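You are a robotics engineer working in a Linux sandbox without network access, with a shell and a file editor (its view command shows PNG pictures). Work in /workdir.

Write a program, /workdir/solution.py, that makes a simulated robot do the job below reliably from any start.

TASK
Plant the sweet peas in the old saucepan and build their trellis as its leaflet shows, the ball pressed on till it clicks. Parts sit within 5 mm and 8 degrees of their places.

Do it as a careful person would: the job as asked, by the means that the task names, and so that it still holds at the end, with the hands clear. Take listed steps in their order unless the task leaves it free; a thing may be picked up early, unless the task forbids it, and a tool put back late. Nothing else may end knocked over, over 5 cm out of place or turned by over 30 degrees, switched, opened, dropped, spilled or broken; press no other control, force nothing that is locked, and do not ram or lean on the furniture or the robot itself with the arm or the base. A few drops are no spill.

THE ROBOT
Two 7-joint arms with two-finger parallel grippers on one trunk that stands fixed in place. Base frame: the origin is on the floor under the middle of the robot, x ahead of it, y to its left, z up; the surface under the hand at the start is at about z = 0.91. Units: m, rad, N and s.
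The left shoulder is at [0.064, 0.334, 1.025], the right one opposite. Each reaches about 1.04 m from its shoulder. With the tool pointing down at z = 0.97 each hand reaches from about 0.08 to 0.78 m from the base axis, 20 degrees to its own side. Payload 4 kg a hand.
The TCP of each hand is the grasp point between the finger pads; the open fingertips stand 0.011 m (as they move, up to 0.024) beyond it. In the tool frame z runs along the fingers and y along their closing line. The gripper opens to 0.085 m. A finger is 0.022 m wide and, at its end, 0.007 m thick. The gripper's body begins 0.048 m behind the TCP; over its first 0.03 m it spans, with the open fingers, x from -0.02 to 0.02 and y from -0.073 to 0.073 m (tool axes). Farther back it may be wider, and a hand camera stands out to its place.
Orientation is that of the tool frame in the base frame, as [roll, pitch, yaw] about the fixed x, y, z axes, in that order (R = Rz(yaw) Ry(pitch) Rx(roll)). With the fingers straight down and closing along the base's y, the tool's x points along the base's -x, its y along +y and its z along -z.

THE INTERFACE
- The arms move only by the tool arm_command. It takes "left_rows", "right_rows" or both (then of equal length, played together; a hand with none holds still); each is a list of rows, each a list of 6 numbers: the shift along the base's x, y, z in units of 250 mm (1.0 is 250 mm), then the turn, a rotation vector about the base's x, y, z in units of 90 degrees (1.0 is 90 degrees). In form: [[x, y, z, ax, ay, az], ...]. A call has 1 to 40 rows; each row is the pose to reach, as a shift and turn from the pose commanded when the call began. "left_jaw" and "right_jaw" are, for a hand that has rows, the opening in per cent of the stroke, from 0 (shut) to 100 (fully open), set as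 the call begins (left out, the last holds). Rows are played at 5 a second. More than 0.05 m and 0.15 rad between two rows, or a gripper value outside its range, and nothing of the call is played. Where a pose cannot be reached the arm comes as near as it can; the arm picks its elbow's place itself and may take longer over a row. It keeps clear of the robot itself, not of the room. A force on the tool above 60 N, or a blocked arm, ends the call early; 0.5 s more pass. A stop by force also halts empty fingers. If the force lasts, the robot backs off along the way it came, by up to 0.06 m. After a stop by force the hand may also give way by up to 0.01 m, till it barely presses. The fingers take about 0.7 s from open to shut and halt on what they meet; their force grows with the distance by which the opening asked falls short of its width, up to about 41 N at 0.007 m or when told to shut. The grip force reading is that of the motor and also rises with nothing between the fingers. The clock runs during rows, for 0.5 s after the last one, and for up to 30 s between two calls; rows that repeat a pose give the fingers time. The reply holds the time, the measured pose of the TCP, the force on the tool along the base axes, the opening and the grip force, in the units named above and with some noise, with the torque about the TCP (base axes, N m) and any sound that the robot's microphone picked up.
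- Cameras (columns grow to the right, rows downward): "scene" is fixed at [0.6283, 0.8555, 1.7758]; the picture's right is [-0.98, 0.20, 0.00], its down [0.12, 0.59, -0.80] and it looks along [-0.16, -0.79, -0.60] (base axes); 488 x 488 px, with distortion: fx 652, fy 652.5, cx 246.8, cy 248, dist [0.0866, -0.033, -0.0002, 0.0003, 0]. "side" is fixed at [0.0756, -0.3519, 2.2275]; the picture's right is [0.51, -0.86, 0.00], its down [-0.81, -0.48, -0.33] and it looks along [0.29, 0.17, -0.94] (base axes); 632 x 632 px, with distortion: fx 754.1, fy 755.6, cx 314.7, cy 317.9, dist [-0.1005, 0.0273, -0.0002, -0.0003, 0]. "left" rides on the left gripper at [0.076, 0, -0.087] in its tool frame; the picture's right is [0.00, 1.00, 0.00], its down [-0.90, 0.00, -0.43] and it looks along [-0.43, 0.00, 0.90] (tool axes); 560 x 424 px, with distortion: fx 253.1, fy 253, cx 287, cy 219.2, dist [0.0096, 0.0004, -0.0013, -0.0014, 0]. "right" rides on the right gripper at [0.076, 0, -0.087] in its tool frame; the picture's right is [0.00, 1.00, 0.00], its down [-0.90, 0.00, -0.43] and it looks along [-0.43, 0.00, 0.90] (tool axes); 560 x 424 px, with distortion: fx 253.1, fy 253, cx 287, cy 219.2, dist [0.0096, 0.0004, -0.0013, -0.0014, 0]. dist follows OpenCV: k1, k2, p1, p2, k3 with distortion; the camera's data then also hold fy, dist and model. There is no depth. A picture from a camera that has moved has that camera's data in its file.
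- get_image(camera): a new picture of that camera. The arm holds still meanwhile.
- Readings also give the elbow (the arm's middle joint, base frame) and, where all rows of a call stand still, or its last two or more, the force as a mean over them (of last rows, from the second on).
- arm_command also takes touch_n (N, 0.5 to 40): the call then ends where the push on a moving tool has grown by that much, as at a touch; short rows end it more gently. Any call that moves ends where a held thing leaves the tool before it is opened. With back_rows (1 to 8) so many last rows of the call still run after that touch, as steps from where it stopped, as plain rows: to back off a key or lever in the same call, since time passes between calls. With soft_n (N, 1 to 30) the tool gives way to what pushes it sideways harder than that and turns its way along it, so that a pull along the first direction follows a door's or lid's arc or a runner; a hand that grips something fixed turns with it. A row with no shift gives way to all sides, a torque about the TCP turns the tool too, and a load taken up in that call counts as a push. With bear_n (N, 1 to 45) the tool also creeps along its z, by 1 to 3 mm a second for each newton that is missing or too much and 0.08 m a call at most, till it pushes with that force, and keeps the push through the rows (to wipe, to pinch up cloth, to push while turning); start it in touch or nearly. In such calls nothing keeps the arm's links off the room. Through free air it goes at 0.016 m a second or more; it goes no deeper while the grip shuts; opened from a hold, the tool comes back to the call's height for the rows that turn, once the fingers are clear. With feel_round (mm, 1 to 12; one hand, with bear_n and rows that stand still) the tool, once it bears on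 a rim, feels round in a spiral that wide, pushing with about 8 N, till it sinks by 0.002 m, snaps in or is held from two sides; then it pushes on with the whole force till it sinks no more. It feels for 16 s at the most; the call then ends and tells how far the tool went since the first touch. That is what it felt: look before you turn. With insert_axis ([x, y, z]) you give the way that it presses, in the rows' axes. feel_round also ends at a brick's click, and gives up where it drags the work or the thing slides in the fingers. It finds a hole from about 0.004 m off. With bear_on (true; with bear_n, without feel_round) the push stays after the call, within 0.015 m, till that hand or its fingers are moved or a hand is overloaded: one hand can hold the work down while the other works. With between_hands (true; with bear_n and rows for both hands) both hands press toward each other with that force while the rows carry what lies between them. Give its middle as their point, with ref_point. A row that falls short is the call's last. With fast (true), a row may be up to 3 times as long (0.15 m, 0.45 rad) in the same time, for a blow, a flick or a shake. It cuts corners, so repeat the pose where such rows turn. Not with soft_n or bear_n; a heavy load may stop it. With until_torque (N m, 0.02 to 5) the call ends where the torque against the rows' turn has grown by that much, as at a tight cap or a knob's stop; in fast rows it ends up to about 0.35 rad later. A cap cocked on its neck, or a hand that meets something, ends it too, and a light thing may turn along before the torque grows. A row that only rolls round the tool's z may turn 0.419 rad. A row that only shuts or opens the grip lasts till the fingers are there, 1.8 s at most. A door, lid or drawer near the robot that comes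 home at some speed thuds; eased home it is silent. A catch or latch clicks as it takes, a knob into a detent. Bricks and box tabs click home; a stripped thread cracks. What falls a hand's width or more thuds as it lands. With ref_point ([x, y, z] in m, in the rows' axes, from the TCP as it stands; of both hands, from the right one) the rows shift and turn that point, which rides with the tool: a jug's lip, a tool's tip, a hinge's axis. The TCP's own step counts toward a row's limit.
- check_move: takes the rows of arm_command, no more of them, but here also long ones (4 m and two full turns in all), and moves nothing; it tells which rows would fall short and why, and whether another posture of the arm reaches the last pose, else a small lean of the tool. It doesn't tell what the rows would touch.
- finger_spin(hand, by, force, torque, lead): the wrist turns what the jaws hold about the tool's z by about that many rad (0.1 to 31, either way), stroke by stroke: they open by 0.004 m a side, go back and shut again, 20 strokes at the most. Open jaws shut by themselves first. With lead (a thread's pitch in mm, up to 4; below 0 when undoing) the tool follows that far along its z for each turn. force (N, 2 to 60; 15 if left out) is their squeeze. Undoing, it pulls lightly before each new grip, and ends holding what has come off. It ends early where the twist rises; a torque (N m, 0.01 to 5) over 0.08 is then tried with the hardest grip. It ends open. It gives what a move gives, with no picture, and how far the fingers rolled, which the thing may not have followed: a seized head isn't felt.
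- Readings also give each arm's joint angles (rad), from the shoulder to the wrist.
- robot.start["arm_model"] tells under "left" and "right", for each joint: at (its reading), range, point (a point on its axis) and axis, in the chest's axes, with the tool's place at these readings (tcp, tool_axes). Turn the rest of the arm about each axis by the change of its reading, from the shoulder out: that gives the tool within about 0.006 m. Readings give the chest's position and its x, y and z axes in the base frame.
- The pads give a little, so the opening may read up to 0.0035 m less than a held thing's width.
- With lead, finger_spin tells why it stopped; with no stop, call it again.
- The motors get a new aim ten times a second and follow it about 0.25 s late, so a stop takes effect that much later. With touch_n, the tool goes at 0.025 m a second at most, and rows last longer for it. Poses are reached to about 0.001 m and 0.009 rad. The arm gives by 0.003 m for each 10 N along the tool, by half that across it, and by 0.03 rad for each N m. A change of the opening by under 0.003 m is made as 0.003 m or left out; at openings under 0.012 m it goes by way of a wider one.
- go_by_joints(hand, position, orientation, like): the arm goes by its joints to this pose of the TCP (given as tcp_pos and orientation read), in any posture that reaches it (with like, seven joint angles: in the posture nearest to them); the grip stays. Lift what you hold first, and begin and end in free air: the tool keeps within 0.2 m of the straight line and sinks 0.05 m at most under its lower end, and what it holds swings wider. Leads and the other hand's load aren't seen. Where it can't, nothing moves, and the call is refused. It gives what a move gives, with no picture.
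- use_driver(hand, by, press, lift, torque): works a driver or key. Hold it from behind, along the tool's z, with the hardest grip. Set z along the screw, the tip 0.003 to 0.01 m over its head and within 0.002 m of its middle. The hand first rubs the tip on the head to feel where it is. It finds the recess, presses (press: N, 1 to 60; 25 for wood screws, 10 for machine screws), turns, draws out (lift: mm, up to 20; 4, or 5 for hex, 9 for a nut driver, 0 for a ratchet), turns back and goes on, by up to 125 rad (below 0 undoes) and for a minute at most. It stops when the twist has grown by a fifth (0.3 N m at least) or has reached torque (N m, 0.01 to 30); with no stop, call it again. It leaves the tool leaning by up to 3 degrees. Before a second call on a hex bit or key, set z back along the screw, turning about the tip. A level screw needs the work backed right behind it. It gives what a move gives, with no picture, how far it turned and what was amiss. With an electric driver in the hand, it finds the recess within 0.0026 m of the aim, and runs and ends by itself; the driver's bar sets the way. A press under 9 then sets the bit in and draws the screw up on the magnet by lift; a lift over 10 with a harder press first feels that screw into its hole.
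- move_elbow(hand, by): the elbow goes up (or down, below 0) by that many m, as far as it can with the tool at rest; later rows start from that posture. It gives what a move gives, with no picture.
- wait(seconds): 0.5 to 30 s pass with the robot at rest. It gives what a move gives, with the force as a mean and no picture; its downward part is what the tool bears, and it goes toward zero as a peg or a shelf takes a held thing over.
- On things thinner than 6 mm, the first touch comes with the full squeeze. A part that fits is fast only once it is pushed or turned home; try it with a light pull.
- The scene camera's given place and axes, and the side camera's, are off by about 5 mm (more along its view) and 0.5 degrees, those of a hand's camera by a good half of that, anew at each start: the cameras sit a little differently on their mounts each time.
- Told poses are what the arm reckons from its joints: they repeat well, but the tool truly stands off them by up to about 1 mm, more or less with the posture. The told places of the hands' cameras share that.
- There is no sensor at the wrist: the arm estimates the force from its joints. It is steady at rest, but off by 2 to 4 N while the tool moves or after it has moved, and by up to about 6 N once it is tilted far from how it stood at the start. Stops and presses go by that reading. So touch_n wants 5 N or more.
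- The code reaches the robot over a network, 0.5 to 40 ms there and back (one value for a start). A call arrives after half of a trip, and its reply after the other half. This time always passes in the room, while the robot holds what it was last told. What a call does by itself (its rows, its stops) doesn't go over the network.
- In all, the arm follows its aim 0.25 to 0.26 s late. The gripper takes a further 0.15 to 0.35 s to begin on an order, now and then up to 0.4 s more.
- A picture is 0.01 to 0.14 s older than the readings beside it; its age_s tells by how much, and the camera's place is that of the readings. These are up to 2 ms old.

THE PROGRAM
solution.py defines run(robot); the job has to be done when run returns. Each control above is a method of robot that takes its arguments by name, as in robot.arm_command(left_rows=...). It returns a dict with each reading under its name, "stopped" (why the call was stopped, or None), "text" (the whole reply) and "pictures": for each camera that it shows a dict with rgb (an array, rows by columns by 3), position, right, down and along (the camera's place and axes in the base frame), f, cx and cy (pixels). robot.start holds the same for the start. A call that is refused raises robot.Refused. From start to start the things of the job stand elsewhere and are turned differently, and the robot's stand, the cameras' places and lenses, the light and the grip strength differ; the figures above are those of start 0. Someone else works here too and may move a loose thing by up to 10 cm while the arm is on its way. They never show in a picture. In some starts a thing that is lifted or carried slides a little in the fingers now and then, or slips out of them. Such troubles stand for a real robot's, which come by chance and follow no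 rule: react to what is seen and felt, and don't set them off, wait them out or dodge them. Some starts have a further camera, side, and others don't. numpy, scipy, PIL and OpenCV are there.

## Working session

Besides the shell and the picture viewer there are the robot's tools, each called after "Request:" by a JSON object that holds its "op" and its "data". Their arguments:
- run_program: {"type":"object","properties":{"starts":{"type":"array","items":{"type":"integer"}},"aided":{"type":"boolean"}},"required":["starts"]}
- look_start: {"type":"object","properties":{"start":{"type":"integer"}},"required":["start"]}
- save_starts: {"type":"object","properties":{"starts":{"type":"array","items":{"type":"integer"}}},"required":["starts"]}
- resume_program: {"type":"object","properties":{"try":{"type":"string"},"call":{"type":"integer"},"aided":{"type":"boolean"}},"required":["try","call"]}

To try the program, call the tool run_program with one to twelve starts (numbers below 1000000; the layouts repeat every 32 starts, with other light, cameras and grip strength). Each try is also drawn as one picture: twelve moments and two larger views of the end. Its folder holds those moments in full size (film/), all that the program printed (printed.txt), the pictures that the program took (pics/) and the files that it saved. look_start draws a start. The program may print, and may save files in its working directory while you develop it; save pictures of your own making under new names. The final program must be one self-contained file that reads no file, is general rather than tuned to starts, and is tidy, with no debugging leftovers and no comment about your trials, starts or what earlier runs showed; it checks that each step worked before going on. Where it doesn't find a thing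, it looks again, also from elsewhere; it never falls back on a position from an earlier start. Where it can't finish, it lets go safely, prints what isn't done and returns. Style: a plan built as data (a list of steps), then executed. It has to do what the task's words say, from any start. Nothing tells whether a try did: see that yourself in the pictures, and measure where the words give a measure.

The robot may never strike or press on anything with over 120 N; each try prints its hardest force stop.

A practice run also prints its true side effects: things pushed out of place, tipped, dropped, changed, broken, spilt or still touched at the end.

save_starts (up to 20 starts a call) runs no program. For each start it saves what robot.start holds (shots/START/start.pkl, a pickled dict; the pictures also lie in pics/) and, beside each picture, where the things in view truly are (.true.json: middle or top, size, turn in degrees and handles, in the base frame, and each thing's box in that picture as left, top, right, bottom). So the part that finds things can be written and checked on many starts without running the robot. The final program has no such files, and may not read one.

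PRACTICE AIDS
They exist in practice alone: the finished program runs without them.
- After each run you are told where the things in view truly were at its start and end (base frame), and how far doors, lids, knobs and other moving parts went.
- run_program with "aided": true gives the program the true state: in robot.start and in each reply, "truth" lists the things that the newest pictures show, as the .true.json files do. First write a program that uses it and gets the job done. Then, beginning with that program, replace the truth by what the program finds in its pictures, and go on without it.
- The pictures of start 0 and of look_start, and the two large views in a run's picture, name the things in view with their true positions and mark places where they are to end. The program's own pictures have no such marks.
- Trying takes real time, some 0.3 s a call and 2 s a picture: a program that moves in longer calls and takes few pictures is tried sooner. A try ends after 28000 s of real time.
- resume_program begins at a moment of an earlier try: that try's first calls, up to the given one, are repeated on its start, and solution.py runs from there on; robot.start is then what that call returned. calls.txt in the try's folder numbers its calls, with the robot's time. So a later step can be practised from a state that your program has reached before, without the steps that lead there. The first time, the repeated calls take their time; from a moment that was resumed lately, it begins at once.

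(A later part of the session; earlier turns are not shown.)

```bash
cd /workdir; cat src/a_geometry.py src/b_shapes.py src/g_plan.py
```

```text
"""Plant the sweet peas in the saucepan and build their trellis, as the leaflet shows.

The hand cameras find each part by fitting its outline. A small planner picks the
hand, the grip and the arm's posture. One hand carries the part while both cameras
line it up with its place. Lengths are in m, poses are 4 x 4 matrices.
"""
import re
import warnings
from contextlib import suppress
from dataclasses import dataclass, field
from functools import partial
from itertools import product

import cv2
import numpy as np
from scipy.spatial import ConvexHull, cKDTree
from scipy.spatial.distance import cdist
from scipy.spatial.transform import Rotation

HANDS = ("left", "right")
SIDES = {"left": 1, "right": -1}
X, Y, Z = np.eye(3)
TABLE = 0.91


class Trouble(Exception):
    """Something did not go as planned; the step may be tried again."""


class NoRoom(Trouble):
    """There is no place or no way for an arm."""


class Moved(Trouble):
    """Something is not where it was, so the way has to be planned anew."""


class Slipped(Trouble):
    """The held part has left the fingers."""


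# ---------------------------------------------------------------- geometry

def unit(v):
    return v / np.linalg.norm(v, axis=-1, keepdims=True)


def turns(axis, angles):
    """Rotation matrices about one axis, for one angle or many (rad)."""
    x, y, z = axis
    k = np.array([[0, -z, y], [z, 0, -x], [-y, x, 0.0]])
    a = np.asarray(angles)[..., None, None]
    return np.eye(3) + np.sin(a) * k + (1 - np.cos(a)) * (k @ k)


def pose(position=(0, 0, 0), rotation=np.eye(3)):
    result = np.eye(4)
    result[:3, :3], result[:3, 3] = rotation, position
    return result


def turn(axis, degrees):
    return pose(rotation=turns(axis, np.radians(degrees)))


def twist(six):
    """The pose of a shift and a rotation vector."""
    return pose(six[:3], Rotation.from_rotvec(six[3:]).as_matrix())


def inverse(frame):
    return np.linalg.inv(frame)


def place(frame, points):
    return np.asarray(points) @ frame[:3, :3].T + frame[:3, 3]


def difference(start, end):
    """The shift and the rotation vector from one pose to another, in base axes."""
    turned = Rotation.from_matrix(end[:3, :3] @ start[:3, :3].T)
    return np.r_[end[:3, 3] - start[:3, 3], turned.as_rotvec()]


def between(start, end, share):
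    step = difference(start, end) * share
    return pose(start[:3, 3] + step[:3], twist(step)[:3, :3] @ start[:3, :3])


def shifted(frame, offset):
    return pose(offset) @ frame


def polar(radius, degrees, height=0.0):
    a = np.radians(degrees)
    return np.array([radius * np.cos(a), radius * np.sin(a), height])


def heading(v):
    return np.degrees(np.arctan2(v[1], v[0]))


def angle(a, b):
    return np.degrees(np.arccos(np.clip(unit(a) @ unit(b), -1, 1)))


def pointing(azimuth, tilt, camera_above):
    """The tool turned to an azimuth and tilted that far from straight down."""
    return turn(Z, azimuth) @ turn(Y, 180 - tilt) @ turn(Z, 180 * camera_above)


# ---------------------------------------------------------------- shapes

def lathe(profile, foot=(0, 0, 0)):
    """Corners of an upright round body with this profile of (radius, height)."""
    return np.array([polar(r, a, z) for r, z in profile for a in range(0, 360, 12)]) + foot


def block(low, high):
    return np.array(list(product(*zip(low, high))), float)


def tube(path, radius):
    """Convex pieces of a round bar along a path."""
    path = np.array(path)
    tangents = unit(np.gradient(path, axis=0))
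    side = unit(np.cross(tangents[0], tangents[len(path) // 2]))
    rings = [p + radius * turns(t, np.arange(16) * np.pi / 8) @ side for p, t in zip(path, tangents)]
    return [np.vstack(pair) for pair in zip(rings, rings[1:])]


def thin_out(points, cell):
    return points[np.unique(np.floor(points / cell).astype(int), axis=0, return_index=True)[1]]


class Shape:
    """A rigid body as convex pieces, each (colour, corners); a colour of None is not looked for."""

    def __init__(self, pieces, rough=1.0):
        self.pieces = [piece for piece in pieces if piece[0]]
        self.rough = rough
        skins = [(colour, self.skin(corners), corners.mean(0)) for colour, corners in pieces]
        self.cloud = thin_out(np.vstack([skin for _, skin, _ in skins]), 0.0025)
        self.sparse = thin_out(self.cloud, 0.009)
        self.tree = cKDTree(self.cloud)
        self.low, self.high = self.cloud.min(0), self.cloud.max(0)
        self.middle = (self.low + self.high) / 2
        self.inner = {}
        for colour, skin, middle in skins:
            if colour:
                self.inner.setdefault(colour, []).append(middle + 0.7 * (skin - middle))

    def moves(self, before, after):
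        """How far the shape moves between two poses, where it moves the most."""
        return np.linalg.norm(place(after, self.sparse) - place(before, self.sparse), axis=1).max()

    @staticmethod
    def skin(corners):
        triangles = corners[ConvexHull(corners, qhull_options="QJ").simplices]
        areas = np.linalg.norm(np.cross(*(triangles[:, 1:] - triangles[:, :1]).transpose(1, 0, 2)), axis=1)
        random = np.random.default_rng(0)
        chosen = random.choice(len(triangles), int(areas.sum() / 6e-6) + 8, p=areas / areas.sum())
        return np.einsum("nk,nkd->nd", random.dirichlet([1, 1, 1], len(chosen)), triangles[chosen])


def pieces_of(placed):
    """The coloured pieces of several (shape, pose)."""
    return [(colour, place(frame, corners)) for shape, frame in placed for colour, corners in shape.pieces]


CIRCLE = 0.0645            # radius on which the canes stand
CANE_ANGLES = (0, 120, 240)
SOIL = 0.075               # heights in the pan, above the table
RIM = 0.105
HOLE_DEPTH, SLOT_DEPTH, FERRULE_DEPTH, SOCKET_DEPTH = 0.035, 0.035, 0.06, 0.016
CANE_LENGTH, LABEL_LENGTH = 0.29, 0.095
LOW_BEAD, HIGH_BEAD = 0.148, 0.224
PEG_FOOT, PEG_TOP = 0.063, 0.076
BALL_RADIUS, BALL_NECK = 0.015, 0.0245
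HOLES = [polar(0.040, a, SOIL) for a in (60, 300, 180)]
FERRULES = [polar(CIRCLE, a, SOIL) for a in CANE_ANGLES]
SLOT = np.array([-0.0638, -0.036, SOIL])
RACK_SLOTS = [pose((0, y, 0.005)) for y in (0.075, 0.025, -0.025, -0.075)]


def pan_wall():
    def stave(a):
        return np.array([polar(r, b, z) for r in (0.086, 0.0915) for b in (a, a + 15) for z in (SOIL, RIM)])
    return [(None, stave(a)) for a in range(0, 360, 15)]


def hoop(colour, sleeve):
    ring = tube([polar(CIRCLE, a, 0.008) for a in range(0, 361, 10)], 0.0035)
    sleeves = [lathe([(sleeve, 0), (sleeve, 0.016)], polar(CIRCLE, a)) for a in CANE_ANGLES]
    return Shape([(colour, piece) for piece in ring + sleeves])


def dome_leg(a, along):
    """A point on a leg of the dome, from the socket (0) to the hub (90)."""
    return polar(CIRCLE * np.cos(np.radians(along)), a, 0.023 + 0.034 * np.sin(np.radians(along)))


def dome():
    pieces = [lathe([(0.012, 0.050), (0.012, PEG_FOOT)]),
              lathe([(0.004, PEG_FOOT), (0.004, PEG_TOP - 0.002), (0.0025, PEG_TOP)])]
    for a in CANE_ANGLES:
        pieces.append(lathe([(0.009, 0), (0.009, 0.021), (0.004, 0.025)], polar(CIRCLE, a)))
        pieces += tube([dome_leg(a, along) for along in range(0, 91, 10)], 0.0035)
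    return Shape([("green", piece) for piece in pieces])


HANDLE = np.vstack([block((-0.011, 0.088, 0.068), (0.011, 0.089, 0.082)),
                    block((-0.011, 0.221, 0.090), (0.011, 0.223, 0.104))])
PAN = Shape([(None, lathe([(0.080, 0), (0.0915, 0.015), (0.0915, SOIL)])), (None, HANDLE)] + pan_wall())
SMALL_MARKS = Shape([("brass", lathe([(0.0086, -0.0002), (0.0086, 0)], p)) for p in FERRULES]
                    + [("black", block((-0.0028, -0.0084, -0.0002), (0.0028, 0.0084, 0)) + SLOT)])
ALL_MARKS = Shape(SMALL_MARKS.pieces + [("black", lathe([(0.0183, -0.0002), (0.0183, 0)], p)) for p in HOLES])
RACK = Shape([("wood", block((-0.04, -0.1, 0), (0.04, 0.1, 0.04)))], rough=3.0)
PLUG = lathe([(0.014, 0), (0.0165, 0.036)])
LEAVES = lathe([(0.014, 0.040), (0.019, 0.048), (0.018, 0.067), (0.010, 0.080)])
SEEDLING = Shape([(None, PLUG), ("green", LEAVES)], rough=5.0)
TOPPLED_SEEDLING = Shape([("brown", PLUG), ("green", LEAVES)], rough=4.0)
LABEL = Shape([("white", block((-0.0022, -0.008, 0), (0.0022, 0.008, LABEL_LENGTH)))])
CANE = Shape([("straw", lathe([(0.002, 0), (0.005, 0.008), (0.005, LOW_BEAD - 0.005)])),
              ("straw", lathe([(0.00375, LOW_BEAD), (0.00375, CANE_LENGTH - 0.008), (0.0012, CANE_LENGTH)])),
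              ("green", lathe([(0.005, LOW_BEAD - 0.006), (0.011, LOW_BEAD - 0.002), (0.011, LOW_BEAD)])),
              ("green", lathe([(0.004, HIGH_BEAD - 0.007), (0.0066, HIGH_BEAD - 0.003), (0.004, HIGH_BEAD)]))])
BLUE_HOOP = hoop("blue", 0.0122)
WHITE_HOOP = hoop("white", 0.0095)
DOME = dome()
BALL = Shape([("yellow", lathe([(BALL_RADIUS * np.cos(a), BALL_NECK + BALL_RADIUS * np.sin(a))
                                for a in np.radians(np.arange(-84, 85, 12))])),
              ("yellow", lathe([(0.009, 0), (0.009, 0.015)]))])



# ---------------------------------------------------------------- the plan

@dataclass
class Grip:
    """A way to hold a part: the tool's pose in the part's frame, the opening, and how little it is liked."""
    tool: np.ndarray
    width: float
    cost: float


def pinch(point, width, depth, cost, azimuth, tilt, camera_above, roll=0):
    """The grip whose fingertips reach that deep beyond a point of the part."""
    tool = pose(point) @ pointing(azimuth, tilt, camera_above) @ turn(Z, roll)
    return Grip(tool @ pose((0, 0, depth - fingertip(width))), width, cost)


def seedling_grips():
    """By the leaves, best from straight above."""
    return [pinch((0, 0, 0.05), 0.038, 0.012, 0, 0, 0, False)] \
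        + [pinch((0, 0, 0.052), 0.038, 0.007, tilt / 15, 0, tilt, above)
           for tilt, above in product((25, 50, 70), (0, 1))]


def label_grips():
    """By its edges, near the top; where it lies flat, with the fingers' corners."""
    grips = [pinch((0, 0, 0.083), 0.016, 0.003, abs(tilt - 45) / 40 + abs(askew) / 15 + above + way / 60,
                   way + askew, tilt, above)
             for way, askew, tilt, above in product((0, 180), range(0, -35, -5), range(32, 69, 6), (0, 1))]
    for height, tilt, above in product((0.088, 0.078, 0.055, 0.03), (45, 55, 65, 75, 90, 110), (0, 1)):
        corner = place(turn(Y, -tilt), 0.011 * X)
        point = (0.0016 - abs(corner[0]), 0, height - corner[2])
        grips.append(pinch(point, 0.016, 0, 7 + abs(tilt - 75) / 20 + above - 10 * height, 0, tilt, above))
    return grips


def cane_grips():
    """From a side, between the beads."""
    return [pinch((0, 0, 0.183), 0.008, depth, abs(tilt - 55) / 20 + 0.5 * above + (depth < 0.01), 0, tilt, above)
            for depth, tilt, above in product((0.011, 0.004), (45, 60, 75), (0, 1))]


def hoop_grips(sleeve):
    """By a sleeve, or else by the ring between two sleeves; the fingers close along a radius."""
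    grips = [pinch(polar(CIRCLE, 0, 0.0125), sleeve, 0.003, abs(tilt - 50) / 20 + 0.3 * (not above), way, tilt, above)
             for way, tilt, above in product((90, -90), (30, 40, 50, 60, 68), (0, 1))]
    for a, way, tilt, above in product((30, 60, 90), (90, -90), (0, 20, 40), (0, 1)):
        point = polar(CIRCLE, a, 0.004 + 0.009 * np.sin(np.radians(tilt)))
        grips.append(pinch(point, 0.007, 0, 1.0, a + way, tilt, above))
    return grips


def dome_grips():
    """By a leg, from outside."""
    return [pinch(dome_leg(0, 55), 0.007, 0.01, abs(tilt - 45) / 20, 180, tilt, above)
            for tilt, above in product((30, 45, 60), (0, 1))]


def ball_grips():
    """Across its neck's line; the last ones serve to move it out of a tight spot."""
    grips = [pinch((0, 0, BALL_NECK), 0.03, depth, abs(tilt - 60) / 30 + abs(roll) / 30 + (depth < 0.008),
                   0, tilt, above, roll)
             for depth, tilt, above, roll in product((0.008, 0.004), (45, 60, 75, 88), (0, 1), (0, -25, 25))]
    return grips + [pinch((0, 0, BALL_NECK), 0.03, 0.008, 3, 0, 90, 0)] \
        + [pinch((0, 0, 0.02), 0.0395, 0.008, 3, 0, 90, 0, roll) for roll in (-90, 90)]


def standing(height=0.0):
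    return pose((0, 0, TABLE + height))


def lying(height, middle, tilt=90):
    return standing(height) @ turn(Y, tilt) @ pose((0, 0, -middle))


@dataclass(eq=False)
class Thing:
    name: str
    shape: Shape
    period: int            # degrees after which it is the same again; 0 if it is round
    rests: list            # how it is laid out, then how else it can come to rest
    grips: list = ()
    looks: Shape = None    # what the cameras look for, if not its shape
    frame: np.ndarray = None
    slot: np.ndarray = None    # its pose in the rack's frame, while it stands there
    placed: bool = False
    failures: list = field(default_factory=list)    # the hands that found no way to it

    def __post_init__(self):
        self.looks = self.looks or self.shape

    def alike(self, spacing=15):
        """The turns about its axis that leave it the same."""
        return [turn(Z, a) for a in range(0, 360, self.period or spacing)]


@dataclass
class Step:
    """Put one of the parts at its seat in the pan's frame; it meets its mates at the height of entry above that."""
    name: str
    parts: list
    mates: list
    seat: np.ndarray
    entry: float
    drop: float = -0.002   # the fingers let go that far above the seat; below 0, they feel for it
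    nudge: float = 0.0012  # how far to a side it is tried where it catches
    snaps: bool = False
    watch_from: int = 40   # the elevation of the second camera (degrees)

    def entry_pose(self, pan):
        """Where the part has to be as it meets its mates."""
        nominal = pan.frame @ shifted(self.seat, self.entry * Z)
        if len(self.mates) == 3:
            tips = np.array([place(cane.frame, CANE_LENGTH * Z) for cane in self.mates])
            spokes = place(inverse(nominal), tips) - place(inverse(nominal), tips.mean(0))
            yaw = np.mean([(heading(spoke) + 60) % 120 - 60 for spoke in spokes])
            return pose(tips.mean(0), nominal[:3, :3]) @ turn(Z, yaw)
        return nominal if self.mates[0] is pan else self.mates[0].frame @ pose(PEG_TOP * Z)


@dataclass
class Target:
    """Poses in which a part may arrive, how deep it sinks from there, and how high above them it is brought."""
    entries: list
    depth: float
    hover: float


def make_plan():
    """The things on the table, and the leaflet's steps."""
    pan = Thing("saucepan", PAN, 360, [standing()], looks=ALL_MARKS)
    rack = Thing("rack", RACK, 180, [standing()])
    seedlings = [Thing(f"seedling {n}", SEEDLING, 0, [standing(), lying(0.0165, 0.036, 88)], seedling_grips())
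                 for n in (1, 2, 3)]
    label = Thing("label", LABEL, 360, [standing(0.005), lying(0.0022, 0.047)], label_grips())
    canes = [Thing(f"cane {n}", CANE, 0, [standing(0.005), lying(0.011, LOW_BEAD, 87)], cane_grips())
             for n in (1, 2, 3)]
    blue = Thing("blue hoop", BLUE_HOOP, 120, [standing()], hoop_grips(0.0244))
    white = Thing("white hoop", WHITE_HOOP, 120, [standing()], hoop_grips(0.0186))
    top = Thing("dome", DOME, 120, [standing()], dome_grips())
    ball = Thing("ball", BALL, 0, [lying(BALL_RADIUS, BALL_NECK), standing()], ball_grips())

    feet = SOIL - FERRULE_DEPTH
    dome_seat = feet + CANE_LENGTH - SOCKET_DEPTH
    steps = [
        *(Step(f"plant seedling {n}", seedlings, [pan], pose(hole - HOLE_DEPTH * Z), HOLE_DEPTH,
               drop=0.002, nudge=0.003) for n, hole in enumerate(HOLES, 1)),
        Step("stand the label in its slot", [label], [pan], pose(SLOT - SLOT_DEPTH * Z), SLOT_DEPTH),
        *(Step(f"stand cane {n} in its ferrule", canes, [pan], pose(ferrule - FERRULE_DEPTH * Z), FERRULE_DEPTH,
               nudge=0.002) for n, ferrule in enumerate(FERRULES, 1)),
        Step("slide on the blue hoop", [blue], canes, pose((feet + LOW_BEAD) * Z), CANE_LENGTH - LOW_BEAD,
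             watch_from=20),
        Step("slide on the white hoop", [white], canes, pose((feet + HIGH_BEAD) * Z), CANE_LENGTH - HIGH_BEAD,
             watch_from=50),
        Step("set the dome on the canes", [top], canes, pose(dome_seat * Z), SOCKET_DEPTH, watch_from=20),
        Step("press on the ball", [ball], [top], pose((dome_seat + PEG_FOOT) * Z), PEG_TOP - PEG_FOOT,
             snaps=True, watch_from=20),
    ]
    return [pan, rack, *canes, label, blue, white, top, ball, *seedlings], steps
```

```bash
cd /workdir; cat src/i_job.py
```

```text
# ---------------------------------------------------------------- the job

OPEN = 0.014              # how much wider than a part the fingers open
LIFT = 0.05
SLIDE = 0.008             # a slide in the fingers that calls for a new plan; leaves do not tell a smaller one
BACK = pose((0, 0, -0.045))
LABEL_TWISTS = np.diff([0, 0, 5, -5, 10, -10, 0])     # degrees from one try to the next
TRIES, SAME_TROUBLES = 12, 4
# in the order in which they are tried: the leeway, and whether the part is put aside and taken anew
RESORTS = [(0, False), (0.002, False), (0, True), (0.004, False), (0.004, True)]


@dataclass
class Held:
    part: Thing
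    hand: str
    in_tool: np.ndarray
    width: float
    slot: np.ndarray       # where it stood in the rack, if it did
    awkward: bool          # whether it has to be put aside and taken anew
    mishaps: int = 0
    doubts: set = field(default_factory=set)    # what has been given a second look on its way


class Planner:
    """Chooses hands, grips and ways. A way is its cost and a list of tool poses."""

    def __init__(self, mover, room):
        self.mover, self.room = mover, room
        self.pan, self.rack = room.things[:2]

    def hand_gap(self, tools, at_tool, ignore=()):
        return self.room.gap(carry(along(tools, 0.012), at_tool), ignore).min()

    def exits(self, part, lift):
        """Lists of shifts that free a resting part: straight up or, from under something, to a side first."""
        points = place(part.frame, part.shape.cloud[::2])
        spheres = np.c_[points, np.full((len(points), 2), (0.003, self.room.leeway))]

        def free(shifts):
            frames = along([pose(shift) for shift in [0.004 * Z] + shifts], 0.004)[1:]
            return self.room.gap(carry(frames, spheres), [part]).min() > 0

        if part.slot is not None or part.frame[2, 3] > TABLE + 0.035 or free([lift * Z]):
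            return [[lift * Z]]
        sides = [polar(distance, a, 0.004) for distance, a in product((0.015, 0.04, 0.07), range(0, 360, 30))]
        return [[side, side + lift * Z] for side in sides if free([side, side + lift * Z])][:5] or [[lift * Z]]

    def ways_to_take(self, part, grip, exits):
        """Before the part, at it, and on till it is lifted."""
        opened, shut = hand_spheres(grip.width + OPEN), hand_spheres(grip.width)
        for same in part.alike():
            hold = part.frame @ same @ grip.tool
            if hold[2, 2] > 0.05 or self.room.gap(carry(hold[None], opened)) < 0:
                continue
            for shifts, before in product(exits, (hold @ BACK, shifted(hold, 0.07 * Z))):
                tools = [before, hold] + [shifted(hold, shift) for shift in shifts]
                spare = min(self.hand_gap(tools[:1], opened) - 0.002, self.hand_gap(tools[:2], opened),
                            self.hand_gap(tools[1:], shut, [part]))
                if spare > 0:
                    yield 150 * max(0.006 - spare, 0), tools
                    break

    def ways_to_put(self, part, in_tool, width, target):
        """High over the target, at its entry, seated, and let go."""
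        opened, shut = hand_spheres(width + OPEN / 2), hand_spheres(width)
        for frame in target.entries:
            entry = frame @ inverse(in_tool)
            high, seated = shifted(entry, target.hover * Z), shifted(entry, -target.depth * Z)
            if seated[2, 2] > 0.65 or self.room.gap(carry(seated[None], opened), [part]) < 0:
                continue
            spare = min(self.hand_gap([high], shut, [part]) - 0.002, self.hand_gap([high, seated], shut, [part]))
            stood, part.frame = part.frame, seated @ in_tool
            touching = min(self.hand_gap([seated], opened) - 0.0005, 0)
            for away in (seated @ BACK, shifted(seated, 0.07 * Z)):
                leaving = min(self.hand_gap([away], opened) - 0.002, self.hand_gap([seated, away], opened) - touching)
                if leaving > 0:
                    break
            part.frame = stood
            if min(spare, leaving) > 0:
                yield 150 * max(0.006 - min(spare, leaving), 0), [high, entry, seated, away]

    def with_routes(self, hand, ways):
        """(cost, tool poses, postures) for each posture in which an arm can go these ways."""
        options = []
        for cost, tools in ways:
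            across = max(-SIDES[hand] * place(tools[1], -0.2 * Z)[1], 0)
            options += [(cost + 5 * across + 40 * max(0.03 - room, 0), tools, route)
                        for route, room in zip(*self.mover.routes(hand, tools))]
        return options

    def choose(self, part, target, lift, leeway):
        """The best hand, grip and way of taking a part such that it can be put at a target, or None."""
        self.room.leeway, best = leeway, (np.inf,)
        exits = self.exits(part, lift)
        for grip in sorted(part.grips, key=lambda grip: grip.cost):
            if grip.cost + 0.8 > best[0]:
                break
            takes = list(self.ways_to_take(part, grip, exits))
            puts = list(self.ways_to_put(part, inverse(grip.tool), grip.width, target)) if takes else []
            for hand in HANDS if puts else ():
                first = self.with_routes(hand, takes)
                second = self.with_routes(hand, puts) if first else []
                ends = np.array([route[0] for _, _, route in second])
                for cost, tools, route in first if second else ():
                    total = grip.cost + cost + 0.25 * travel(route[0], self.mover.posture(hand)) \
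                        + np.min([option[0] for option in second] + 0.5 * travel(ends, route[-1])) \
                        + 1.5 * part.failures.count(hand)
                    best = min(best, (total, hand, grip, tools, route), key=lambda option: option[0])
        return best[1:] or None

    def way_to_put(self, held, targets):
        """The best tool poses and postures for putting the held part at the first target that it can reach."""
        leeways = [leeway for leeway in LEEWAYS if leeway >= self.room.leeway]
        for target, self.room.leeway in ((target, leeway) for target in targets for leeway in leeways):
            options = self.with_routes(held.hand, self.ways_to_put(held.part, held.in_tool, held.width, target))
            if options:
                here = self.mover.posture(held.hand)
                return min(options, key=lambda option: option[0] + 0.5 * travel(option[2][0], here))[1:]
        held.awkward = True
        raise NoRoom(f"the {held.part.name} cannot be put there as it is held")

    def in_pan(self, step, part):
        """The step's seat as a target."""
        entry, low = step.entry_pose(self.pan), step.mates[0] is self.pan
        return Target([entry @ same for same in part.alike()], step.entry - max(step.drop, 0), 0.06 if low else 0.035)

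    def open_rests(self, part):
        """The ways in which a part can rest at the most open spot of the table."""
        room = self.room
        spots = np.array(list(product(np.arange(max(0.28, room.back - 0.33), room.back - 0.13, 0.01),
                                      np.arange(room.wall + 0.14, room.wall + 0.66, 0.01))))
        others = np.vstack([place(t.frame, t.shape.sparse) for t in room.things
                            if t is not part and t.frame is not None])
        spot = spots[cKDTree(others[:, :2]).query(spots)[0].argmax()]
        rest = part.rests[-1 if part.shape in (CANE, LABEL) else 0]
        frames = [turn(Z, yaw) @ rest for yaw in range(0, 360 if rest[2, 2] < 0.9 else max(part.period, 1), 20)]
        return [shifted(frame, (*spot - place(frame, part.shape.middle)[:2], 0)) for frame in frames]

    @staticmethod
    def on_table(part, rests, leans=(np.eye(4),)):
        """These resting poses as a target; the part may arrive with a lean that it loses when let go."""
        entries = []
        for rest, same, lean in product(rests, part.alike(30), leans):
            frame = rest @ same @ lean
            foot = np.r_[place(frame, part.shape.middle)[:2], place(frame, part.shape.cloud)[:, 2].min()]
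            entries.append(shifted(frame, (*place(rest, part.shape.middle)[:2], TABLE) - foot))
        return Target(entries, 0.0, 0.06)

    def is_handy(self, part, rest, step):
        """Whether a part that rests like this can be taken straight to the step's seat."""
        stood, part.frame = part.frame, rest
        choice = self.choose(part, self.in_pan(step, part), LIFT, 0)
        part.frame = stood
        return choice is not None

    def asides(self, held, step):
        """Targets where the held part can wait (for a step, if one is given), the best first."""
        part, closing = held.part, held.in_tool[1, :3]
        if held.slot is not None:
            entry = self.rack.frame @ held.slot @ pose(SLOT_DEPTH * Z)
            yield Target([entry @ same for same in part.alike()], SLOT_DEPTH, 0.02)
        anyhow = self.open_rests(part)
        handy = [rest for rest in anyhow if step and self.is_handy(part, rest, step)]
        for lean, rests in product((0, 15, 30, 45, 60, 90), (handy, anyhow)):
            yield self.on_table(part, rests, [turn(closing, degrees) for degrees in {lean, -lean}])


class Gardener:
    """Carries out the steps."""

    def __init__(self, robot):
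        self.room = Room()
        self.room.things, self.steps = make_plan()
        self.pan = self.room.things[0]
        self.mover = Mover(robot, self.room)
        self.eyes = Eyes(self.mover, self.room)
        self.planner = Planner(self.mover, self.room)
        self.held = None

    def choose(self, step):
        """The part for a step and how to take it; also whether it has to be put aside and taken anew."""
        planner = self.planner
        parts = sorted((part for part in step.parts if not part.placed),
                       key=lambda part: np.linalg.norm((part.frame - self.pan.frame)[:2, 3]))
        for (leeway, aside), part in product(RESORTS, parts):
            target = planner.on_table(part, planner.open_rests(part)) if aside else planner.in_pan(step, part)
            to_entry = (step.entry_pose(self.pan) - part.frame)[:3, 3]
            stuck = np.linalg.norm(to_entry[:2]) < 0.015
            lift = max(LIFT + 0.015 * (part.shape is CANE), stuck * (to_entry[2] + 0.01))
            choice = planner.choose(part, target, lift, leeway)
            if choice:
                return (part, aside, *choice)
        self.eyes.find_again(parts[0], [], fallen=True)
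        raise Trouble(f"no grip fits the {parts[0].name}")

    def take(self, step):
        """Pick up a part for this step."""
        mover = self.mover
        for _ in range(5):
            part, aside, hand, grip, tools, route = self.choose(step)
            part.failures.append(hand)
            mover.jaw(hand, grip.width + OPEN)
            mover.go(hand, route)
            part.failures.pop()
            expected, views = part.frame, [mover.view(hand)]
            if not self.eyes.confirm(part, views, 0.0015):
                print(f"The {part.name} is not where it was; looking for it.")
                self.eyes.find_again(part, views + [mover.view(other(hand))])
                continue
            change = difference(tools[1], part.frame @ inverse(expected) @ tools[1])
            if np.linalg.norm(change[:3]) < 0.005:
                break
        else:
            raise Trouble(f"the {part.name} does not stay where it is seen")
        before, hold, *way_out = (shifted(tool, change[:3]) for tool in tools)
        mover.line(hand, before)
        if mover.feel(hand, hold, 0.025, 8) > 0.002:
            mover.line(hand, before)
            raise Trouble(f"the fingers met something on their way to the {part.name}")
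        may_wedge = part.shape is LABEL and part.frame[2, 2] > 0.9       # a full squeeze twists it in its slot
        asked = grip.width - (0.0015 if may_wedge else 0.008 if part.shape is SEEDLING else grip.width)
        mover.jaw(hand, asked)
        if abs(mover.width(hand) - grip.width) > 0.004 or mover.width(hand) < asked + 0.0006:
            mover.jaw(hand, grip.width + OPEN)
            mover.line(hand, before)
            raise Trouble(f"the fingers did not close on the {part.name}")
        self.held = Held(part, hand, inverse(hold) @ part.frame, mover.width(hand), part.slot, aside)
        mover.take_load(hand, load_spheres(part.shape, self.held.in_tool))
        part.frame = part.slot = None
        for tool in way_out:
            mover.line(hand, tool, speed=0.04)
        if may_wedge:
            mover.jaw(hand, 0)

    def observe(self, points, elevation, route):
        """Bring the other hand's camera to where it sees these points across the view of the holding hand's camera."""
        hand = self.held.hand
        own = heading(place(self.mover.tool(hand), CAMERA) - np.reshape(points, (-1, 3)).mean(0))

        def dislike(azimuth, above):
            return abs(above - elevation) / 20 + 3 * np.cos(np.radians(azimuth - own)) ** 2

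        self.mover.jaw(other(hand), STROKE)
        try:
            self.mover.aim_camera(other(hand), points, 0.24, dislike, np.vstack(self.mover.bulk(hand, route)))
        except NoRoom:
            print("The second camera finds no good place; going on with what it sees.")

    def pads(self):
        return self.mover.tool(self.held.hand) @ pose((fingertip(self.held.width) - 0.006) * Z)

    def measure(self, mates=(), half_hidden=False):
        """Find the held part and its mates in new pictures; returns its pose in the tool and if they were seen."""
        held, views = self.held, [self.mover.view(hand) for hand in HANDS]
        tool = self.mover.tool(held.hand)
        self.eyes.heed(views, *mates)
        part = in_fingers(held.part.shape, tool @ held.in_tool, self.pads())
        for view in views if part.shape is LABEL else ():
            view.free *= view.uncovered(np.array([[*place(part.frame, 0.1 * Z), 0.018]]))    # its top is in shadow
        if not half_hidden:
            part = self.eyes.find_in_fingers(part.shape, self.pads(), part.frame, views)
        leaning = 0.002 if self.pan in mates else 0.015
        guesses = [Guess(mate.looks, mate.frame, (0.002, 0.002, 0.0005, leaning, leaning, 0.02)) for mate in mates]
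        fit(guesses, views)
        fit([part] + guesses, views, FINE)
        seen = [(mate, guess) for mate, guess in zip(mates, guesses) if guess.quality > 0.25]
        missed = any(guess.quality < 0.15 and max(guess.count) > 40 for guess in guesses)
        for mate, guess in seen:
            mate.frame = guess.frame
        vague = part.shape is SEEDLING and part.shape.moves(tool @ held.in_tool, part.frame) < SLIDE
        in_tool = held.in_tool if vague or part.quality < 0.25 else inverse(tool) @ part.frame
        return in_tool, bool(seen) and not missed

    def check_grip(self, mates=()):
        """Measure, and plan anew if the part has slid in the fingers or its mates are not where they were."""
        (in_tool, seen), held = self.measure(mates), self.held
        tool, shape = self.mover.tool(held.hand), held.part.shape
        before, after = tool @ held.in_tool, tool @ in_tool
        held.in_tool, self.mover.loads[held.hand] = in_tool, load_spheres(shape, in_tool)
        if shape.moves(before, after) > SLIDE:
            sunk = (place(before, shape.sparse) - place(after, shape.sparse))[:, 2].max()
            self.mover.rise(held.hand, tool[2, 3] + sunk)
            raise Moved(f"the {held.part.name} has slid in the fingers")
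        if mates and not seen and "pan" not in held.doubts:
            held.doubts.add("pan")
            self.eyes.check_pan(other(held.hand))
            raise Moved("the saucepan needed another look")

    def glance(self):
        """On the way, see with the holding hand's camera if the part is in place; if in doubt, fetch the other."""
        held, shape = self.held, self.held.part.shape
        if "grip" in held.doubts or "white" in shape.inner:
            return
        guess = in_fingers(shape, self.mover.tool(held.hand) @ held.in_tool, self.pads())
        fit([guess], [self.mover.view(held.hand)])
        if guess.quality < 0.35:
            held.doubts.add("grip")
            self.observe(place(guess.frame, shape.middle), 20, self.mover.posture(held.hand)[None])
            self.check_grip()
            raise Moved(f"the {held.part.name} needed another look")

    def carry(self, targets):
        """Bring the held part over a target, with an eye on the grip; returns the way down and the arm's route."""
        tools, route = self.planner.way_to_put(self.held, targets)
        self.mover.go(self.held.hand, route, lookout=self.glance)
        return tools, route

    def aim(self, step, height):
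        """The tool's pose that brings the held part, with the least turn, to this height above its entry."""
        held = self.held
        entry, now = step.entry_pose(self.pan), self.mover.tool(held.hand) @ held.in_tool
        same = max(held.part.alike(1), key=lambda same: np.trace(now[:3, :3].T @ (entry @ same)[:3, :3]))
        return shifted(entry @ same @ inverse(held.in_tool), height * Z)

    def line_up(self, step):
        """Hold the part just above its entry, and correct that till the cameras agree."""
        for _ in range(4):
            self.mover.line(self.held.hand, self.aim(step, 0.01), speed=0.05)
            self.check_grip(step.mates)
            if np.linalg.norm(difference(self.mover.tool(self.held.hand), self.aim(step, 0.01))[:2]) < 0.0012:
                break

    def insert(self, step):
        """Lower the part onto its seat; where it catches, look again and try a little turned or to the side."""
        mover, hand = self.mover, self.held.hand
        mover.snapped = False
        twists = LABEL_TWISTS if self.held.part.shape is LABEL else (0, 0)
        nudges = [polar(step.nudge, a) for a in (90, 270, 0, 180)]
        for degrees, nudge in [(degrees, np.zeros(3)) for degrees in twists] + [(0, nudge) for nudge in nudges]:
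            self.held.in_tool = self.held.in_tool @ turn(Z, degrees)
            self.line_up(step)
            above, inside, seated = (shifted(self.aim(step, height), nudge)
                                     for height in (0.004, -0.007, step.drop - step.entry))
            mover.line(hand, above, speed=0.02)
            if mover.feel(hand, inside, 0.006) < 0.003:
                if step.snaps:
                    self.press(seated)
                else:
                    mover.feel(hand, seated, 0.02)
            if step.snaps and mover.snapped:
                return
            in_tool, _ = self.measure(step.mates, half_hidden=step.mates[0] is self.pan)
            if not step.snaps and self.is_seated(step, self.held.part, mover.tool(hand) @ in_tool):
                self.held.in_tool = in_tool
                return
            height = (mover.tool(hand) - self.aim(step, -step.entry))[2, 3]
            mover.line(hand, shifted(mover.tool(hand), (step.entry + 0.004 - height) * Z), speed=0.02)
        raise Trouble(f"the {self.held.part.name} does not go into its place")

    def is_seated(self, step, part, frame):
        seat, middle = shifted(step.entry_pose(self.pan), -step.entry * Z), pose(part.shape.middle[2] * Z)
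        misses = [difference(seat @ same @ middle, frame @ middle) for same in part.alike(2)]
        miss = min(misses, key=lambda miss: np.linalg.norm(miss[3:]))
        blur = 0.004 * (part.shape is SEEDLING)       # leaves tell a place only roughly
        return np.linalg.norm(miss[:3]) < 0.005 + blur and np.linalg.norm(miss[3:]) < np.radians(8)

    def press(self, seated):
        """Press the held part on, harder each time till it snaps, and ease off again."""
        mover, hand = self.mover, self.held.hand
        for force in (18, 24, 30):
            goal = shifted(seated, -0.0009 * force * Z)
            if not mover.snapped and not mover.line(hand, goal, speed=0.008, touch_n=force):
                mover.line(hand, shifted(mover.tool(hand), (mover.tool(hand) - goal)[:3, 3]), speed=0.02)

    def let_go(self, away):
        """Open the fingers and draw them back by this much."""
        mover, held = self.mover, self.held
        mover.line(held.hand, shifted(mover.tool(held.hand), 0.001 * Z), speed=0.005)
        held.part.frame, self.held = mover.tool(held.hand) @ held.in_tool, None
        mover.take_load(held.hand, NO_LOAD)
        mover.jaw(held.hand, held.width + OPEN / 2)
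        goal = shifted(mover.tool(held.hand), away)
        if mover.feel(held.hand, goal, 0.025, 8) > 0.01:
            mover.jaw(held.hand, held.width + 2 * OPEN)
            mover.feel(held.hand, goal, 0.025, 8)

    def put(self, step):
        """Bring the held part to its seat and leave it there."""
        (_, _, seated, away), route = self.carry([self.planner.in_pan(step, self.held.part)])
        meetings = [polar(CIRCLE, a) for a in CANE_ANGLES] if len(step.mates) == 3 else [0 * Z]
        points = place(step.entry_pose(self.pan), meetings)
        self.observe(np.vstack([points, points + 0.015 * Z]), step.watch_from, route)
        self.check_grip(step.mates)
        self.insert(step)
        self.let_go((away - seated)[:3, 3])

    def put_aside(self, step=None):
        """Set the held part down, so that it can be taken anew."""
        mover, held = self.mover, self.held
        (_, entry, seated, away), _ = self.carry(self.planner.asides(held, step))
        mover.line(held.hand, shifted(entry, 0.015 * Z), speed=0.05)
        if mover.feel(held.hand, shifted(seated, -0.002 * Z), 0.015) > 0.015:
            mover.line(held.hand, shifted(entry, 0.03 * Z), speed=0.05)
            held.slot = None
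            raise Trouble(f"the {held.part.name} met something as it was put aside")
        self.let_go((away - seated)[:3, 3])

    def put_down(self):
        """Lower the held part onto whatever is under it, and let go."""
        hand = self.held.hand
        if len(self.mover.loads[hand]):
            lowest = place(self.mover.tool(hand) @ self.held.in_tool, self.held.part.shape.cloud)[:, 2].min()
            self.mover.feel(hand, shifted(self.mover.tool(hand), (TABLE - lowest) * Z), 0.025)
        self.let_go(0.05 * Z)

    def check(self, step, part, hand):
        """See where a part that has left a hand has come to rest; tells whether that is its seat."""
        seat = shifted(step.entry_pose(self.pan), -step.entry * Z)
        if np.linalg.norm((part.frame - seat)[:2, 3]) < 0.02:
            same = max(part.alike(1), key=lambda same: np.trace(part.frame[:3, :3].T @ (seat @ same)[:3, :3]))
            if self.eyes.find_at(part, [seat @ same, part.frame]):
                part.placed = self.is_seated(step, part, part.frame)
                if part.placed and part.shape is SEEDLING:
                    self.pan.looks = SMALL_MARKS
                return part.placed
        self.eyes.find_again(part, [self.mover.view(hand)], fallen=True)
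        return False

    def attempt(self, step):
        """Take a part, unless one is held, and put it in its seat or aside; tells whether the step is done."""
        self.eyes.find_missing(self.held and self.held.part)
        try:
            if not self.held:
                self.take(step)
            held = self.held
            if held.awkward:
                self.put_aside(step)
            else:
                self.put(step)
        except Slipped:
            held = self.held
            print(f"The {held.part.name} has slipped out of the fingers.")
            self.let_go(np.zeros(3))
        return self.check(step, held.part, held.hand)

    def carry_out(self, step):
        """Do one step, and set right what goes wrong on the way."""
        troubles = []
        for _ in range(TRIES):
            try:
                if self.attempt(step):
                    return
            except Moved as news:
                print(f"Step '{step.name}': {news}.")
            except Trouble as trouble:
                print(f"Step '{step.name}': {trouble}.")
                troubles.append(str(trouble))
                if troubles.count(str(trouble)) == SAME_TROUBLES:
                    break
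                if self.held:
                    self.held.mishaps += 1
                    self.held.awkward |= self.held.mishaps > 1 and self.held.part.shape is not LABEL
        raise Trouble(f"step '{step.name}' keeps failing")

    def clear_away(self):
        """Set down what is still held, and take both hands away from the work."""
        setting_down = [self.put_aside, self.put_aside, self.put_down]
        for action in setting_down + [partial(self.mover.park, hand) for hand in HANDS]:
            try:
                if self.held or action not in setting_down:
                    action()
            except Trouble as trouble:
                print(f"While clearing away: {trouble}.")

    def work(self):
        left = list(self.steps)
        try:
            self.eyes.survey()
            while left:
                self.carry_out(left[0])
                left.pop(0)
        except Trouble as trouble:
            print(f"Giving up: {trouble}.")
        self.clear_away()
        print("Not done: " + "; ".join(step.name for step in left) + "." if left else "All steps are done.")


def run(robot):
    Gardener(robot).work()
```

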